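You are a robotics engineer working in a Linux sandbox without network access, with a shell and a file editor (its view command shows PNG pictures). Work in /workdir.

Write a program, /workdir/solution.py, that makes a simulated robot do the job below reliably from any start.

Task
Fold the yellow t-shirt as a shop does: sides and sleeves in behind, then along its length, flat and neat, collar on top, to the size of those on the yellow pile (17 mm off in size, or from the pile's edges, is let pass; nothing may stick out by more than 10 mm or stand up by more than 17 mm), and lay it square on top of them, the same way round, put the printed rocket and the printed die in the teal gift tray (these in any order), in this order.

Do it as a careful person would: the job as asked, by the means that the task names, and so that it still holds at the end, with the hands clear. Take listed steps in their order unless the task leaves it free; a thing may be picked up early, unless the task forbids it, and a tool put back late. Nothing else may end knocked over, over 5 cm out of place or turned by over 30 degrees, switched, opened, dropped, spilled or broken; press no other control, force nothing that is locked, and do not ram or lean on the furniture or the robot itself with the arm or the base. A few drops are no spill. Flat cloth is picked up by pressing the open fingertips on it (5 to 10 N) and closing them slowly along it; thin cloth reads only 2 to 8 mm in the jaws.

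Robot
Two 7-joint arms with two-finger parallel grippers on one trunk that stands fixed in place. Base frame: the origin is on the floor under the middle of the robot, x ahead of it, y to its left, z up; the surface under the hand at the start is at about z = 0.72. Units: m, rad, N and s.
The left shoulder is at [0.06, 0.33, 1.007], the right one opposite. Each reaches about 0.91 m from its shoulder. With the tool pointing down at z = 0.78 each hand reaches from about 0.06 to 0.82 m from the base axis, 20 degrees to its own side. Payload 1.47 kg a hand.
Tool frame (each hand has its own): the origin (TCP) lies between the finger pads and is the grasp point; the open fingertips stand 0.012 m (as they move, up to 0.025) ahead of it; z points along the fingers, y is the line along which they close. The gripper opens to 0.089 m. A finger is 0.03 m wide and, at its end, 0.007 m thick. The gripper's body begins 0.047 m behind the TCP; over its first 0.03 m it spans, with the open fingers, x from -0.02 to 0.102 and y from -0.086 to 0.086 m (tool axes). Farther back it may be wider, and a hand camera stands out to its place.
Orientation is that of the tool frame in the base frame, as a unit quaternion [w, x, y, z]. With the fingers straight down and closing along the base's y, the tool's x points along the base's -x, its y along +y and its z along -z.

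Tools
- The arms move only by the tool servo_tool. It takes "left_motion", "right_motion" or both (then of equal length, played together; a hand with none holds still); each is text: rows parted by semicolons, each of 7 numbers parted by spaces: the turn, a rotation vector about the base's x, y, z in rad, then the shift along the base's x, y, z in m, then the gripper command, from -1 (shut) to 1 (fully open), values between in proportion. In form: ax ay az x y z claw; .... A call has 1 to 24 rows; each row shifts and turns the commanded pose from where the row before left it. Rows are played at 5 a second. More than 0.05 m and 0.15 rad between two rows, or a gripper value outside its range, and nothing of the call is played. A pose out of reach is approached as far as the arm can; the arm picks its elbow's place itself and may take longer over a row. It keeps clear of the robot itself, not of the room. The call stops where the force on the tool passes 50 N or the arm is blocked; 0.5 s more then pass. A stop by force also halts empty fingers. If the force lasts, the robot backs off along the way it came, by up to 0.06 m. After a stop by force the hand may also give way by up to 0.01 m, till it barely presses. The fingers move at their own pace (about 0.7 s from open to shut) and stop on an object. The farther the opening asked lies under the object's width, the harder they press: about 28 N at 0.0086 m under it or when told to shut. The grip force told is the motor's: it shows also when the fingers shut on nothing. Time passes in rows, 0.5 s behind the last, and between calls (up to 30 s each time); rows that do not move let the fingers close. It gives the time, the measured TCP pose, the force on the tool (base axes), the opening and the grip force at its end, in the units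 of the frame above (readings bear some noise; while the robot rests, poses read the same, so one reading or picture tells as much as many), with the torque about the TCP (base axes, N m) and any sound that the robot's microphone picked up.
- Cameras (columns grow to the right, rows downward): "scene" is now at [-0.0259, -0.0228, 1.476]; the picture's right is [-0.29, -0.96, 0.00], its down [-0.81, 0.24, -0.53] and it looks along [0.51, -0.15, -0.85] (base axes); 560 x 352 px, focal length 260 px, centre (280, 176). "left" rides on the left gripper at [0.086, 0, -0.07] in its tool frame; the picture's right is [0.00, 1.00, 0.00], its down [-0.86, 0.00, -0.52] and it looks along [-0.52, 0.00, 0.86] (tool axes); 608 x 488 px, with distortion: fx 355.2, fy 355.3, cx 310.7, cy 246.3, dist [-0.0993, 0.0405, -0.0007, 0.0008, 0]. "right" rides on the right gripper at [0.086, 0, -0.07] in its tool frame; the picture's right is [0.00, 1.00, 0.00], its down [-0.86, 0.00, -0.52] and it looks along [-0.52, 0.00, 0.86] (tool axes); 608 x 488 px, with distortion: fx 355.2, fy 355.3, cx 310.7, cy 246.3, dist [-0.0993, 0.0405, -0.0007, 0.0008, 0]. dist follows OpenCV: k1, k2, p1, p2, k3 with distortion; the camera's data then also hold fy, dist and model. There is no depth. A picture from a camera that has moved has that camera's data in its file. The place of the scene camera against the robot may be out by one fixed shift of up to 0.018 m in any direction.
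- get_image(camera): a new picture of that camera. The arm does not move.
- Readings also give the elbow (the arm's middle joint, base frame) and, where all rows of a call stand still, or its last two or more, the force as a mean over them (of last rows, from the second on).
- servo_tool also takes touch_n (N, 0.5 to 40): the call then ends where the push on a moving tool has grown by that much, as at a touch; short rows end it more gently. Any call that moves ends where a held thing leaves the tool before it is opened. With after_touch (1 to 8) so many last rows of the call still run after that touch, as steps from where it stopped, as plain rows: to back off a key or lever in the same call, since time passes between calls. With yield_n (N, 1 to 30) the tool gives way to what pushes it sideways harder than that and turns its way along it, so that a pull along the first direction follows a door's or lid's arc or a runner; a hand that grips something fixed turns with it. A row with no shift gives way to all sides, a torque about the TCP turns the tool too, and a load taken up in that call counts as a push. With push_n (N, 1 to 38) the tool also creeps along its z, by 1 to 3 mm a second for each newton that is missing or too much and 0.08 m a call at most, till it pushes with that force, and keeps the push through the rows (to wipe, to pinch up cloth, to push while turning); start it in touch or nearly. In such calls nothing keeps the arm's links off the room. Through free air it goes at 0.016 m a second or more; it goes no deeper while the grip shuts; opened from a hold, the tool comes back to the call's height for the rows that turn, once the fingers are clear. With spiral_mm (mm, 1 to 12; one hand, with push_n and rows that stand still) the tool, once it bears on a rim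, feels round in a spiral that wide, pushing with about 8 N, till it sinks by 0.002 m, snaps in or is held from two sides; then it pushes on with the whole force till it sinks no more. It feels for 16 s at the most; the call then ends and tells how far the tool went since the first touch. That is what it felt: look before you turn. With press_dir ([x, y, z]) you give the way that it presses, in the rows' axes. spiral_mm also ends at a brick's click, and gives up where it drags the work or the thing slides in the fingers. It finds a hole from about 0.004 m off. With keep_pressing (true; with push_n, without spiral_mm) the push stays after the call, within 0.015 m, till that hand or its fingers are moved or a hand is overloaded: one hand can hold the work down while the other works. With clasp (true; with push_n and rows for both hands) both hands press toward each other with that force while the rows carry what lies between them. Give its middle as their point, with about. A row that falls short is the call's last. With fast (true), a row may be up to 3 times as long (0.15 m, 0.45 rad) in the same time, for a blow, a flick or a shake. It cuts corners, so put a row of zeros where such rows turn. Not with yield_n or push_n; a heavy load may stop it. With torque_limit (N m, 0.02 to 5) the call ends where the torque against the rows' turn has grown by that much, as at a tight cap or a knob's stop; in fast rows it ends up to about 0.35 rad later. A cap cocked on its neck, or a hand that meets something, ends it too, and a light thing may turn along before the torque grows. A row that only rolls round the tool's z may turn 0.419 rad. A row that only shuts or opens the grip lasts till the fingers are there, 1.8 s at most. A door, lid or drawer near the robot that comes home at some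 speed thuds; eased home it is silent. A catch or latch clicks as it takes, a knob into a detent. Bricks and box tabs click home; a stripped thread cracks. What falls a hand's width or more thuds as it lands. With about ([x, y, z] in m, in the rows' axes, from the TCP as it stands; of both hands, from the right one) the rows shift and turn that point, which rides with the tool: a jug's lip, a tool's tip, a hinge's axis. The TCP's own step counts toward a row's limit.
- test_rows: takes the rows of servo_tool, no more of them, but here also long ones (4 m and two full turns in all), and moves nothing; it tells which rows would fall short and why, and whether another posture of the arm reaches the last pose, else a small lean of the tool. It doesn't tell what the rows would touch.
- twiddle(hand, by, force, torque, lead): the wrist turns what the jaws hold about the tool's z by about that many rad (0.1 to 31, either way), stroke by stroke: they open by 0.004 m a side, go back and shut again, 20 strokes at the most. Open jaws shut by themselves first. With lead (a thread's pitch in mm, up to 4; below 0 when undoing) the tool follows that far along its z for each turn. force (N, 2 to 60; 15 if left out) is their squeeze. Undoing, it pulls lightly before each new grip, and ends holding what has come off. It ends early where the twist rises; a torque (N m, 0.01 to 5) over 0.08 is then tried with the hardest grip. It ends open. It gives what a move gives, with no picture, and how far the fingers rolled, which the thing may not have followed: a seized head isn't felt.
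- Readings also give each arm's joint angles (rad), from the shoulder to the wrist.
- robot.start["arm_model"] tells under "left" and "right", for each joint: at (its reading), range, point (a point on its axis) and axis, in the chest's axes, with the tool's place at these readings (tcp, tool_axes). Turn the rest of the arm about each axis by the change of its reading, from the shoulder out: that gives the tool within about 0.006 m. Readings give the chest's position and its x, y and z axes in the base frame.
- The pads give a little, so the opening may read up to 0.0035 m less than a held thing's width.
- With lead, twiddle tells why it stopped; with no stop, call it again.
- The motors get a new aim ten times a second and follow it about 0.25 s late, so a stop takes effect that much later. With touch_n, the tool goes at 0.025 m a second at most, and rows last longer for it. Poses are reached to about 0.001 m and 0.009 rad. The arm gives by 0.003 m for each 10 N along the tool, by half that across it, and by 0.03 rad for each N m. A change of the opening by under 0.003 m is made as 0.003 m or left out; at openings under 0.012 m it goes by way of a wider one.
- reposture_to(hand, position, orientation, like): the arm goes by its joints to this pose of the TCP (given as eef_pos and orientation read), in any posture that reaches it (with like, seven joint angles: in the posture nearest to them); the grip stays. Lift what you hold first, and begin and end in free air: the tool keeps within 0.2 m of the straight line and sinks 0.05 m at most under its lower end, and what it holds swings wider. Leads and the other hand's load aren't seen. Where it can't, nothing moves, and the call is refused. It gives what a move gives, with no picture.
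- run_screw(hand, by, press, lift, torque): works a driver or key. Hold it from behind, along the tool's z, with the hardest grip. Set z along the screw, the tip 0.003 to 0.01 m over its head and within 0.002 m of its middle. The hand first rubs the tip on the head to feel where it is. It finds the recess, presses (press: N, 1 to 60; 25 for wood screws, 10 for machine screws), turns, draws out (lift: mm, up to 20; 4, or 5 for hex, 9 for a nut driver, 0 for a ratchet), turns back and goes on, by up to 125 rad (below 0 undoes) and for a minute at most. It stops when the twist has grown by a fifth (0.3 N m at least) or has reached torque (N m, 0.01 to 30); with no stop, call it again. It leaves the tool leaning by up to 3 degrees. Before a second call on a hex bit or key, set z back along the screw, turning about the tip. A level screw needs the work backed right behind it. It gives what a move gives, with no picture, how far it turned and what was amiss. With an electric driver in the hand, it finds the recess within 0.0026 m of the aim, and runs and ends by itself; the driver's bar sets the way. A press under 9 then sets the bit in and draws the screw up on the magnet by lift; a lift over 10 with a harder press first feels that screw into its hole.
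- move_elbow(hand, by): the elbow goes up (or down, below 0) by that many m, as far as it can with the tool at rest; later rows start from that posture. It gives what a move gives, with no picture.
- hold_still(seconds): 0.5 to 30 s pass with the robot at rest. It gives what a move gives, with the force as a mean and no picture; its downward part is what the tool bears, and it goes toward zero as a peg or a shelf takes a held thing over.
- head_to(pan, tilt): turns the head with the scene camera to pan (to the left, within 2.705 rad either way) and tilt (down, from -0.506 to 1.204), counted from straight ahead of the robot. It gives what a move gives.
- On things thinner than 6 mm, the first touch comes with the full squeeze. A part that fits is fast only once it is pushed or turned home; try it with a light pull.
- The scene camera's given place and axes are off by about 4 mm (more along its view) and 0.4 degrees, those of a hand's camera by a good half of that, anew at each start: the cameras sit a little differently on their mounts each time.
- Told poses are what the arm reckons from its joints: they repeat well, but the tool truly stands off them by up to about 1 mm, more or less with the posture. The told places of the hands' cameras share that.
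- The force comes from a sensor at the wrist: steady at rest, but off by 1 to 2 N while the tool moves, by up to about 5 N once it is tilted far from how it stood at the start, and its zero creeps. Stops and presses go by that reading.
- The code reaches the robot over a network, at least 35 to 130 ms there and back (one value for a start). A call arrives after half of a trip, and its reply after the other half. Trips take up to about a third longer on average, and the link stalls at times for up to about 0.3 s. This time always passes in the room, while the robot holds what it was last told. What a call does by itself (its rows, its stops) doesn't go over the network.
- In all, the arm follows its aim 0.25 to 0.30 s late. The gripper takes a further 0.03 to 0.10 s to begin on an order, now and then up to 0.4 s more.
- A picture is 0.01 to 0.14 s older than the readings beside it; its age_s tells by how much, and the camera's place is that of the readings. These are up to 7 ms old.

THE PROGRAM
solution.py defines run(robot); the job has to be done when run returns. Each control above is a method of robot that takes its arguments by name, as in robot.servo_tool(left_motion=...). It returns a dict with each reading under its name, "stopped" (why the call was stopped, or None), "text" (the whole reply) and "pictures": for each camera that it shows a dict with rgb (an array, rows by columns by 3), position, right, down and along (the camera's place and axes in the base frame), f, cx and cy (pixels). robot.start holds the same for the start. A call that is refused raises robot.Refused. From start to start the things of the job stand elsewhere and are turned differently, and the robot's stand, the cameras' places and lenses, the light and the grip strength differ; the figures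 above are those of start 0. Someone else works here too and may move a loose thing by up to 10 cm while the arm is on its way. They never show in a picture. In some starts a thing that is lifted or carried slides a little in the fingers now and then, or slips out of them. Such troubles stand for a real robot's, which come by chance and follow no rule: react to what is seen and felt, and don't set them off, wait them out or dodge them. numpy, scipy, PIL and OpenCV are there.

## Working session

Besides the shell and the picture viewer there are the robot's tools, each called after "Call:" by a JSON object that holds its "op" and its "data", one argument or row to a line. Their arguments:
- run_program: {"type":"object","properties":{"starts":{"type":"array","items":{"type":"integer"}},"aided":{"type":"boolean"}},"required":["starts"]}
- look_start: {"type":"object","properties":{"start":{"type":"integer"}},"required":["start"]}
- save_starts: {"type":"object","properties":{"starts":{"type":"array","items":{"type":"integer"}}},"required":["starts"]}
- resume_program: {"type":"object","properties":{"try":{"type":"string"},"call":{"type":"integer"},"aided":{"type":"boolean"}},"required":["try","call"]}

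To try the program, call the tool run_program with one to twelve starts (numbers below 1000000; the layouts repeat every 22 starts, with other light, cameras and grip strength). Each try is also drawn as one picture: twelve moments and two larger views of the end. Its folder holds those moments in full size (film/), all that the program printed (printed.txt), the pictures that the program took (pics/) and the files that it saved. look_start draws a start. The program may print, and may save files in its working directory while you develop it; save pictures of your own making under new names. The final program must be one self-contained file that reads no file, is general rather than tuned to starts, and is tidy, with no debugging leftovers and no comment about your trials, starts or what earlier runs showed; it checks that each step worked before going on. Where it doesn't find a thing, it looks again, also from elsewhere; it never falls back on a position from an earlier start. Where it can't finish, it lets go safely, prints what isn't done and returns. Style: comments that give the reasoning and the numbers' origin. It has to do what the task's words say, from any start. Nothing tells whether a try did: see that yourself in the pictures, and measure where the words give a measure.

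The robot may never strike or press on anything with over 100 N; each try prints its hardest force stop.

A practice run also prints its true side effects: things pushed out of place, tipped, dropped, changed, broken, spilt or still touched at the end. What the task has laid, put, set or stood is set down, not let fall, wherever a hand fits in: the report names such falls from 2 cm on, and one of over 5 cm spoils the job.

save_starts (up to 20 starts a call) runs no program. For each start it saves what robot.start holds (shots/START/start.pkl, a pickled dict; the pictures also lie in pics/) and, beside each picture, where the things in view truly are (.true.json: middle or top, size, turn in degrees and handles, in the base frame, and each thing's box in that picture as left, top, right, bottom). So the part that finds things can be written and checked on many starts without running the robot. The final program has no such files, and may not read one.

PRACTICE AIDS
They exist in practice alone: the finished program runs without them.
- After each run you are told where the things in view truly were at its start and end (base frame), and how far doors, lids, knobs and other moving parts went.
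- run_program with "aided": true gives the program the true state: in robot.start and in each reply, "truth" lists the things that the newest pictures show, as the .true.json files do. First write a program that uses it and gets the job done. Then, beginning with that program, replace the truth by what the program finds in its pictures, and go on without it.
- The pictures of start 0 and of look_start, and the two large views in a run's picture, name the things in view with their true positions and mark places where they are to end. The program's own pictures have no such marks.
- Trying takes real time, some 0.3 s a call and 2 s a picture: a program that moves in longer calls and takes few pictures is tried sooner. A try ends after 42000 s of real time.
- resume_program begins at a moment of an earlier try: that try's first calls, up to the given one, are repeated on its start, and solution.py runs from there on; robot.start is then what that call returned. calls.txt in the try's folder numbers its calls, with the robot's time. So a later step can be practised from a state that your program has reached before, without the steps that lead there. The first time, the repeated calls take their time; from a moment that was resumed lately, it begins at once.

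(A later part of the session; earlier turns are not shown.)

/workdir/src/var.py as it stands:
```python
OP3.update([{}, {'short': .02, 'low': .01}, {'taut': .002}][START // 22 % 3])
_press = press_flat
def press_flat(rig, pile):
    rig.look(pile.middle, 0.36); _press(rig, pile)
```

```bash
cd /workdir; ls; ls runs | tail -30; cat mk.sh; wc -l src/*.py
```

```text
__pycache__
lib0.py
lib1.py
mk.sh
pics
runs
shots
solution.py
src
start0
tmp
vis1.py
017_start38
017_start4
017_start47
017_start54
017_start56
017_start8
018_start105
018_start107
018_start114
018_start121
018_start124
018_start131
018_start71
018_start73
018_start75
018_start79
018_start88
018_start89
019_start134
019_start137
019_start141
019_start145
019_start150
019_start154
019_start160
019_start173
019_start175
019_start188
019_start190
019_start193
#!/bin/bash
cd /workdir
if [ "$1" = final ]; then cat src/a_rig.py src/b_vision.py src/c_steps.py > solution.py
else cat src/a_rig.py src/b_vision.py src/c_steps.py src/harness.py src/var.py ${1:+src/$1.py} > solution.py; fi
python3 -m py_compile solution.py; python3 tmp/lint.py solution.py | grep UNDEF
  299 src/a_rig.py
  242 src/b_vision.py
  910 src/c_steps.py
   40 src/dry.py
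   46 src/exp.py
   67 src/harness.py
    4 src/var.py
 1608 total
```

```bash
cd /workdir; cat src/c_steps.py | sed -n 1,420p
```

```text
# -------------------------------------------------------------------------------- the table

# The shirt is 0.332 wide and 0.443 long, up to the collar's tips, which stand 0.015 beyond the
# shoulders. Those on the pile are 0.189 by 0.229 at the most, and the two are 0.042 high.
SHIRT_LENGTH = 0.443
PILE_WIDTH, PILE_LENGTH, PILE_TOP = 0.189, 0.229, 0.042
WIDTH = 0.177               # between the side folds; their curl adds 8 mm
LAYER = 0.0009              # what one layer of the shirt adds to the jaws' opening
ROOM = {'pile': 0.025, 'die': 0.035, 'tray': 0.035, 'rocket': 0.06}     # kept free round the cloth


class Layout:
    """Where everything lies, from four pictures by the hands' cameras."""

    def __init__(self, rig):
        for height, aside in ((0.52, 0.33), (0.56, 0.24), (0.48, 0.42)):
            shots = []
            for x, tilt in ((0.48, 0.2), (0.66, 0.5)):
                rig.travel({hand: camera_pose(hand, vec(x, aside * np.sign(SHOULDER[hand][1])), height, 0, tilt)
                            for hand in HANDS})
                shots += [rig.picture(hand) for hand in HANDS]
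            if self.take_from(shots) and self.pile.mean(0)[1] > 0:
                rig.set_mirror(-int(rig.mirror[1]))
                for shot in shots:
                    shot.update({name: shot[name] * (1, -1, 1) for name in ('position', 'right', 'down', 'along')})
            if self.take_from(shots):
                break
        else:
            raise Trouble('the spread shirt and the pile were not both found')
        # The cloth has to be kept clear of the small things, so none of them may stay unseen.
        for name, outline in self.things.items():
            if outline is None:
                self.things[name] = find(rig, name)

    def take_from(self, shots):
        outlines = sorted(yellow_map(shots, 0.004), key=area_of, reverse=True)
        # Spread out, the shirt covers four times what a folded one does.
        if len(outlines) < 2 or not 0.015 < area_of(outlines[1]) < 0.5 * area_of(outlines[0]):
            return False
        self.shirt = FlatShirt(outlines[0])
        near = outlines[1].mean(0)
        self.pile = max(yellow_map(shots, PILE_TOP / 2), key=lambda outline: depth_inside(outline, near))
        self.things = {name: best_sighting(shots, name) for name in THINGS}
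        self.edge = near_edge(shots, self.shirt.outline[:, 0].min())
        return True

    def obstacles(self):
        return {**self.things, 'pile': self.pile}


def find(rig, name, near=None):
    """A small thing's outline from close and straight above. Where it isn't, looks wider, then all over."""
    def look(xy, height):
        shot = rig.look(xy, height, INNER, azimuth(xy - SHOULDER[INNER]), 0.45)
        return best_sighting([shot], name)

    places = [] if near is None else [(near, 0.25), (near, 0.45)]
    places += [(vec(x, y), 0.45) for y in (0.12, 0.38, -0.1) for x in (0.66, 0.42)]
    for xy, height in places:
        outline = look(xy, height)
        for _ in range(3):
            if outline is None:
                break
            if height < 0.3 and norm(outline.mean(0) - xy) < 0.03:
                return outline
            xy, height = outline.mean(0), 0.25
            outline = look(xy, height)
    raise Trouble(f'the {name} was not found')


def see_cloth(rig, near, height, camera, heading, tilt=0.35):
    """A picture of the cloth at that place, from the height `camera`, and its outline. Where it isn't,
    a wide look from higher up and nearer the robot's middle tells where to go."""
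    shot = rig.look(near, camera, OUTER, heading, tilt)
    try:
        return shot, yellow_outline(shot, near, height)
    except Trouble:
        near = yellow_outline(rig.look((near + vec(0.45, -0.3)) / 2, 0.55), near, height, 0.25).mean(0)
    shot = rig.look(near, camera, OUTER, heading, tilt)
    return shot, yellow_outline(shot, near, height)


def strain(hand, xy, height=0.0):
    """By how much the place lies outside what the hand reaches with its fingers straight down."""
    distance = wrist_distance(hand, pose(xy, height, 0))
    return max(0.0, distance - WRIST_FARTHEST, WRIST_NEAREST + 0.02 - distance)


def plan_place(shape, obstacles, edge, collar_inner):
    """Where to lay the turned shirt: the middle of its fold line, and that line's way outward.

    `shape` is its outline, along and across that line. It must keep clear of the other things,
    and lie so that the inner hand reaches the grips that follow.
    """
    cell, corner = 0.002, vec(-0.5, -0.3)
    free = cv2.fillPoly(np.ones((500, 500), np.uint8), [((shape - corner) / cell).astype(np.int32)], 0)
    clearance = cell * (cv2.distanceTransform(free, cv2.DIST_L2, 5) - cv2.distanceTransform(1 - free, cv2.DIST_L2, 5))
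    inner_end = shape[:, 0].min()
    second_grip = shape[np.argmax(shape[:, 1])] if collar_inner else shape[np.argmax(shape @ (-1, 1))]

    def crowding(middle, along):
        total = 0.0
        for name, outline in obstacles.items():
            local = (outline[::3] - middle) @ np.stack([along, left_of(along)], 1)
            column, row = np.clip((local - corner) / cell, 0, 499).astype(int).T
            total += max(0.0, ROOM[name] - clearance[row, column].min())
        return total

    def cost(place):
        middle, along = place

        def at(s, t):
            return middle + along * s + left_of(along) * t
        overhang = max(0.0, edge + 0.035 - at(inner_end, 0)[0], edge + 0.035 - at(-inner_end, 0)[0])
        return (20 * (crowding(middle, along) + overhang) + strain(INNER, at(*second_grip)) + strain(INNER, at(0, WIDTH - 0.02))
                + strain(OUTER, at(-inner_end, -0.04)) + strain(OUTER, at(0, 0.02))
                + 0.4 * abs(at(inner_end, WIDTH / 2)[1] - 0.04) + 0.06 * abs(along[0]) + 0.1 * abs(middle[0] - 0.35))

    return min(((vec(x, y), unit(np.radians(angle))) for x in np.arange(0.33, 0.42, 0.015)
                for y in np.arange(-0.34, -0.1, 0.008) for angle in range(-100, -74, 5)), key=cost)


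# ------------------------------------------------------------------------------- pinching cloth

class Grip:
    """A pinch: one fingertip stays on the cloth at `anchor`, the other gathers `width` of cloth
    toward it, going the way `toward`. Where the anchor stands on `layers` of cloth and the gathering
    finger on the table, a tilt keeps both down."""

    def __init__(self, hand, anchor, toward, width, camera, layers=2, tilt=0.0):
        self.hand, self.anchor, self.toward, self.camera = hand, anchor, toward, camera
        self.width, self.layers, self.tilt = min(width, OPEN - 0.003), layers, tilt
        q = self.closed_by(0)
        q[3] = yaw_for(hand, q[:2], camera)
        # Leaning along the fingertips' edge keeps both of them on the cloth. It starts 3 mm clear.
        self.pose = within_reach(hand, q, left_of(toward))
        self.pose[2] += 0.003 + FINGER_WIDTH / 2 * abs(self.pose[4:6] @ left_of(toward))

    def greater(self):
        """A grip that starts farther out and ends deeper in, for a layer that this one missed."""
        return Grip(self.hand, self.anchor + 0.006 * self.toward, self.toward, self.width + 0.011, self.camera,
                    self.layers, self.tilt)

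    def closed_by(self, part):
        """The pose that rests on whichever finger meets something first."""
        width = self.width * (1 - part)
        gap, slope = width / np.cos(self.tilt), np.sin(self.tilt)
        height = max(self.layers * LAYER - gap / 2 * slope, (gap / 2 + FINGER_END) * slope)
        return pose(self.anchor - self.toward * width / 2, height - drawn_back(gap), 0, self.toward * self.tilt, gap)

    def closing(self, q):
        """The rows that shut the hand from q. The last two give the fingers time to come home."""
        return [shifted(q + self.closed_by(part) - self.closed_by(0), gap=self.closed_by(part)[6] * (part < 0.9))
                for part in (0.18, 0.36, 0.54, 0.72, 0.9, 0.93, 0.96)]


def edge_grip(hand, edge, inward, depth, camera, layers=2, tilt=0.1):
    """A grip on an edge: the gathering finger starts on the table, 12 mm off it, and takes all layers."""
    return Grip(hand, edge + inward * depth, inward, depth + 0.012, camera, layers, tilt)


def beside(grip):
    """Where a hand waits for its grip: on its own side of it, and over everything on the table."""
    return shifted(grip.pose, (0, 0.1 * np.sign(SHOULDER[grip.hand][1])), height=0.14)


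def hover(rig, *grips):
    rig.travel({grip.hand: beside(grip) for grip in grips})
    rig.move({grip.hand: [within_reach(grip.hand, shifted(grip.pose, height=0.11)), shifted(grip.pose, up=0.05)]
              for grip in grips})
    rig.aim_at_measured(*(grip.hand for grip in grips))


def pinch(rig, *grips, wanted=1, fewest=1):
    """Presses with 7 N, closes slowly and lifts a little. A hand whose opening tells of fewer layers
    than wanted lays them back and tries again; the third time, the fewest will do."""
    grips = {grip.hand: grip for grip in grips}
    for layers in (wanted, wanted, fewest):
        rig.move({hand: grip.pose for hand, grip in grips.items()}, step=0.03)
        # The hands go no deeper while they shut, so the press has to be there first.
        for _ in range(5):
            rig.move({hand: shifted(rig.aim[hand], up=-0.0005) for hand in grips}, rows=3, push_n=7)
            if all(rig.read(hand, 'contact_force')[2] > 4 for hand in grips):
                break
        rig.move({hand: grip.closing(rig.aim[hand]) for hand, grip in grips.items()}, push_n=7)
        rig.move({hand: shifted(rig.aim[hand], up=0.025) for hand in grips}, step=0.015)
        grips = {hand: grip.greater() for hand, grip in grips.items() if not rig.holds(hand, layers * LAYER)}
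        if not grips:
            return
        rig.move({hand: shifted(rig.aim[hand], -0.008 * grip.toward, up=-0.012) for hand, grip in grips.items()},
                 step=0.015)
        let_go(rig, {hand: -grip.toward for hand, grip in grips.items()}, rise=False)
        rig.move({hand: shifted(grip.pose, up=0.05) for hand, grip in grips.items()}, rows=2)
    put_down(rig)
    raise Missed('a pinch did not take the cloth')


def take_corners(rig, outline, ahead, depth, cameras, layers, lean, **counts):
    """Pinches both corners of the end from which the cloth goes `ahead`, `depth` from its very tip.

    A fingertip that isn't flat on the table rides over the lowest layers. Side by side the hands can't
    both stand upright, so they pinch in turn, and the first leans out of the second's way.
    """
    left = left_of(ahead)
    line = (outline @ ahead).min() + depth
    sides = span(outline, left, -line)
    grips = {}
    for hand, lane in ((INNER, sides[1] - 0.017), (OUTER, sides[0] + 0.017)):       # the finger's full width on it
        edge = span(outline, ahead, lane, 0.009)[0]
        grips[hand] = edge_grip(hand, ahead * edge + left * lane, ahead, line - edge, cameras[hand], layers)
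    rig.travel({INNER: beside(grips[INNER]), OUTER: shifted(beside(grips[OUTER]), -0.04 * left)})
    hover(rig, grips[INNER])
    pinch(rig, grips[INNER], **counts)
    rig.move({INNER: shifted(rig.aim[INNER], up=-0.005, lean=ahead * grips[INNER].tilt - left * lean)})
    hover(rig, grips[OUTER])
    pinch(rig, grips[OUTER], **counts)
    return Pair(rig)


def put_down(rig):
    """Lowers whatever is held till it touches or is just over the table, lets go and rises."""
    holding = [hand for hand in HANDS if rig.aim[hand][6] < LAYER]
    if holding:
        rig.move({hand: within_reach(hand, shifted(rig.aim[hand], height=0.012)) for hand in holding},
                 step=0.02, touch_n=4)
        rig.move({hand: shifted(rig.aim[hand], gap=min(OPEN, rig.read(hand, 'opening') + 0.02)) for hand in holding},
                 rows=3)
    rig.rise(*HANDS)


def let_go(rig, ways, stroke=0.035, lift=0.02, rise=True):
    """Opens 25 mm and draws off low, so that the finger behind strokes the pinched edge down."""
    rig.move({hand: [shifted(rig.aim[hand], up=0.001 * i, gap=0.025 * i / 3) for i in (1, 2, 3)]
              + [within_reach(hand, shifted(rig.aim[hand], way * stroke, up=lift, gap=0.025))]
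              for hand, way in ways.items()}, step=0.022)
    if rise:
        rig.rise(*ways)


def carry(rig, paths, aside=None, **options):
    """Moves the hands with their cloth. Given `aside`, the inner hand gains reach by leaning that way only."""
    rig.move({hand: [within_reach(hand, q, aside if hand == INNER else None) for q in path]
              for hand, path in paths.items()}, **options)
    if not all(rig.holds(hand) for hand in paths):
        raise Trouble('the cloth slipped from the fingers')


class Pair:
    """Both hands as one: they keep their distance, and their yaw against the line between them."""

    def __init__(self, rig):
        inner, outer = rig.aim[INNER], rig.aim[OUTER]
        self.middle, self.half = (inner[:2] + outer[:2]) / 2, norm(outer[:2] - inner[:2]) / 2
        self.angle = azimuth(outer[:2] - inner[:2])
        self.yaws = {INNER: inner[3], OUTER: outer[3]}

    def paths(self, *stations):
        """Each station: middle, height, angle of the line from the inner hand to the outer, lean, splay."""
        return {hand: [pose(middle + sign * self.half * unit(angle), height, self.yaws[hand] + wrap(angle - self.angle),
                            lean - sign * splay * unit(angle)) for middle, height, angle, lean, splay in stations]
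                for hand, sign in ((INNER, -1), (OUTER, 1))}


NO_LEAN = vec(0, 0)


# ---------------------------------------------------------------------------------- the folds

def take_fold_line(rig, shirt, points):
    """Pinches the spread shirt at both points. If the far one is out of reach, or the arms would
    meet there, the inner hand first draws the shirt nearer by its own."""
    def grip(hand, point):
        return Grip(hand, point - 0.02 * shirt.inward, -shirt.inward, 0.04, azimuth(shirt.axis))

    near = grip(INNER, points[INNER])
    rig.travel({OUTER: shifted(rig.parked(OUTER), (0, -0.1))})
    hover(rig, near)
    if not lies_there(rig.picture(INNER), 'yellow', shirt.outline, 0.004, points[INNER]):
        put_down(rig)
        raise Missed('the shirt does not lie where it was seen')
    pinch(rig, near)
    draw = vec(0, 0)
    while strain(OUTER, points[OUTER] + draw) > 0.01 and (points[INNER] + draw)[0] > 0.30:
        draw -= 0.005 * shirt.axis
    # The wrist leans to its own side, out from under the other forearm.
    lean = vec(0, -np.clip((-0.04 - points[INNER][1]) * 4, 0, 0.6))
    carry(rig, {INNER: [shifted(rig.aim[INNER], draw, height=0.02, lean=lean)]}, step=0.025)

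    # The far end follows only part of the way, so it is looked for anew.
    rig.travel({OUTER: camera_pose(OUTER, points[OUTER] + draw - vec(0.02, 0), 0.34, 0, 0.5)})
    outline = yellow_outline(rig.picture(OUTER), shirt.centre + draw, 0.004)
    patch = shirt.outline[np.linalg.norm(shirt.outline - points[OUTER], axis=1) < 0.11]
    shift, gap = shift_onto(patch, outline, draw)
    if gap > 0.012:
        put_down(rig)
        raise Missed('the shirt does not lie flat where it is to be pinched')
    far = grip(OUTER, points[OUTER] + shift)
    hover(rig, far)
    pinch(rig, far)


def turn_over(rig):
    """Lays the shirt on its face with the first side folded onto its back. Gives the layout, the
    middle of that fold and its way outward."""
    layout = Layout(rig)
    shirt = layout.shirt
    # Half the folded width from the middle line, and 10 to 15 mm more, which the fold's curl takes up.
    lines = {INNER: shirt.middle + 0.098, OUTER: shirt.middle + 0.105}
    line = (lines[INNER] + lines[OUTER]) / 2
    near, far = span(shirt.outline, shirt.axis, line)
    points = {INNER: shirt.axis * (near + 0.02) + shirt.inward * lines[INNER],
              OUTER: shirt.axis * (far - 0.02) + shirt.inward * lines[OUTER]}
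    across = line - shirt.outline @ shirt.inward
    hang = across.max()
    # On the folded side the hands need 0.07 to draw off.
    shape = np.stack([shirt.outline @ shirt.axis - (near + far) / 2, np.where(across > 0, across, -0.07)], 1)
    middle, along = plan_place(shape, layout.obstacles(), layout.edge, not shirt.collar_far)
    away, angle = left_of(along), azimuth(along)

    take_fold_line(rig, shirt, points)
    pair = Pair(rig)
    end = middle - 0.018 * away      # the fold comes to lie that far behind the fingertips
    top = end + away * (hang + 0.036)
    carry(rig, pair.paths((pair.middle, 0.05, pair.angle, NO_LEAN, 0),
                          (pair.middle + 0.25 * (top - pair.middle) + (0, -0.03), hang, -0.6, vec(0.25, -0.1), 0),
                          (top, hang - 0.014, angle, 0.7 * away, 0)))
    # Coming down at 45 degrees lays the cloth out behind the hands, neither dragged nor heaped.
    carry(rig, pair.paths((end + 0.03 * away, 0.03, angle, NO_LEAN, 0), (end + 0.015 * away, 0.02, angle, NO_LEAN, 0),
                          (end, 0.013, angle, NO_LEAN, 0)))
    let_go(rig, {hand: -away for hand in HANDS})
    return layout, middle, along


def fit_side(outline, along, first, last, side):
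    """The near (0) or far (1) side of the cloth between two places along it: a point and its way."""
    away = left_of(along)
    s = np.linspace(first, last, 12)
    t = [span(outline, away, -at)[side] for at in s]
    slope, start = np.polyfit(s, t, 1)
    return along * s.mean() + away * (start + slope * s.mean()), unit(azimuth(along) + np.arctan(slope))


def arc(q, end, height, rise, lean):
    """Half a turn of a flap: from q up by `rise` and over to `end`."""
    path = []
    for angle in np.linspace(0, PI, 9)[1:]:
        part = (1 - np.cos(angle)) / 2
        path.append(shifted(q, (end - q[:2]) * part, up=(height - q[2]) * part + rise * abs(np.sin(angle)) ** 0.8,
                            lean=q[4:6] + (lean - q[4:6]) * part))
    return path


def fold_second_side(rig, middle, along, collar_inner):
    """Turns the far side and its sleeve over the back, by the hem's corner and the sleeve's tip."""
    outline = see_cloth(rig, middle + left_of(along) * 0.15, 0.007, 0.5, azimuth(left_of(along)))[1]
    s = outline @ along
    fold, along = fit_side(outline, along, s.min() + 0.06, s.max() - 0.06, 0)
    away = left_of(along)
    to_hem = along if collar_inner else -along
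    hem = span(outline, to_hem, (fold + away * 0.21) @ left_of(to_hem), 0.01)[1]
    corner = to_hem * (hem - 0.017) + away * span(outline, away, to_hem * (hem - 0.017) @ left_of(away))[1]
    tip = outline[np.argmax(outline @ away)] + 0.006 * to_hem
    # By the shirt's size, the hem's corner should be 0.25 from the fold and the sleeve's tip 0.34.
    if not (0.22 < (corner - fold) @ away < 0.28 and 0.30 < (tip - fold) @ away < 0.38):
        raise Trouble('the turned shirt does not lie flat')
    hem_hand, sleeve_hand = (OUTER, INNER) if collar_inner else (INNER, OUTER)
    # The cameras face each other: that way the last joints stay in the middle of their range.
    camera = {INNER: azimuth(along), OUTER: azimuth(-along)}
    # Short pinches, as a long one would stay turned back.
    grips = (edge_grip(hem_hand, corner, -away, 0.022, camera[hem_hand]),
             edge_grip(sleeve_hand, tip - 0.002 * away, -away, 0.024, camera[sleeve_hand]))
    hover(rig, *grips)
    pinch(rig, *grips)
    paths = {}
    # Each corner goes to its mirror image in the fold, less some slack for the curl. The sleeve comes
    # to lie on the other one, and is drawn off the shoulder a little.
    for hand, slack, height, aside in ((hem_hand, 0.006, 0.016, 0.0), (sleeve_hand, 0.010, 0.022, 0.006)):
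        q = rig.aim[hand]
        flap = (q[:2] - fold) @ away - WIDTH - 0.003
        paths[hand] = arc(q, q[:2] - away * (2 * flap - slack) - to_hem * aside, height, 0.55 * flap - 0.012, away * 0.3)
    carry(rig, paths)
    let_go(rig, {hand: -away for hand in HANDS})
    return fold + away * WIDTH / 2, along


# How far the collar's tips go past the hem, which hides it. Where the hem is laid on top, the shirt is
# turned over later; that shifts the hem 22 mm toward the collar, of which the towing gives back 10.
COLLAR_PAST_HEM = {'collar on top': 0.04, 'hem on top': 0.046}
OP3 = {'short': 0.0, 'low': 0.0, 'taut': 0.0}


def fold_in_length(rig, middle, along, collar_inner):
    """Turns the inner end over onto the outer one; gives the middle of the result and its way outward."""
    outline = see_cloth(rig, middle + vec(0.01, 0), 0.008, 0.42, azimuth(left_of(along)))[1]
    s = outline @ along
    (near, near_way), (far, far_way) = (fit_side(outline, along, s.min() + 0.05, s.max() - 0.05, side) for side in (0, 1))
    along = unit(azimuth(near_way + far_way))
    away = left_of(along)
    if abs((far - near) @ away - WIDTH) > 0.035:
        raise Trouble('the sides are not folded in to the width of the pile')
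    # At the shoulders the turned-in flaps end 0.03 short of the collar's tips, so the pinch goes deeper.
    depth = 0.057 if collar_inner else 0.031
    pair = take_corners(rig, outline, along, depth, {INNER: azimuth(away), OUTER: azimuth(-away)}, 4, 0.24, wanted=3.3)
    pair.half += OP3['taut']
    start = pair.middle
    stub = start @ along - (outline @ along).min()
    skew = wrap(pair.angle - azimuth(-away))

    def station(base, ahead, height, over, lean=0.0, splay=0.1):
        """`over` goes from -1 to 1 as the end turns over, which mirrors the line of the hands."""
        return base + along * ahead, height, azimuth(-away) - skew * over, along * lean, splay

    # Drawing the shirt inward first brings its outer end within the inner hand's reach. The raised
    # half then hangs slack, which keeps the sleeves inside it.
    carry(rig, pair.paths(station(start, -0.01, 0.07, -1), station(start, -0.06, 0.135, -1),
                          station(start, -0.14, 0.17, -1, 0, 0.15)), step=0.035)
    goal = start + along * ((0.17 if collar_inner else 0.162) - OP3['short'])
    top = (0.2 if collar_inner else 0.192) - OP3['low']
    carry(rig, pair.paths(station(goal, -0.25, top, 0), station(goal, -0.18, top - 0.024, 0.3),
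```

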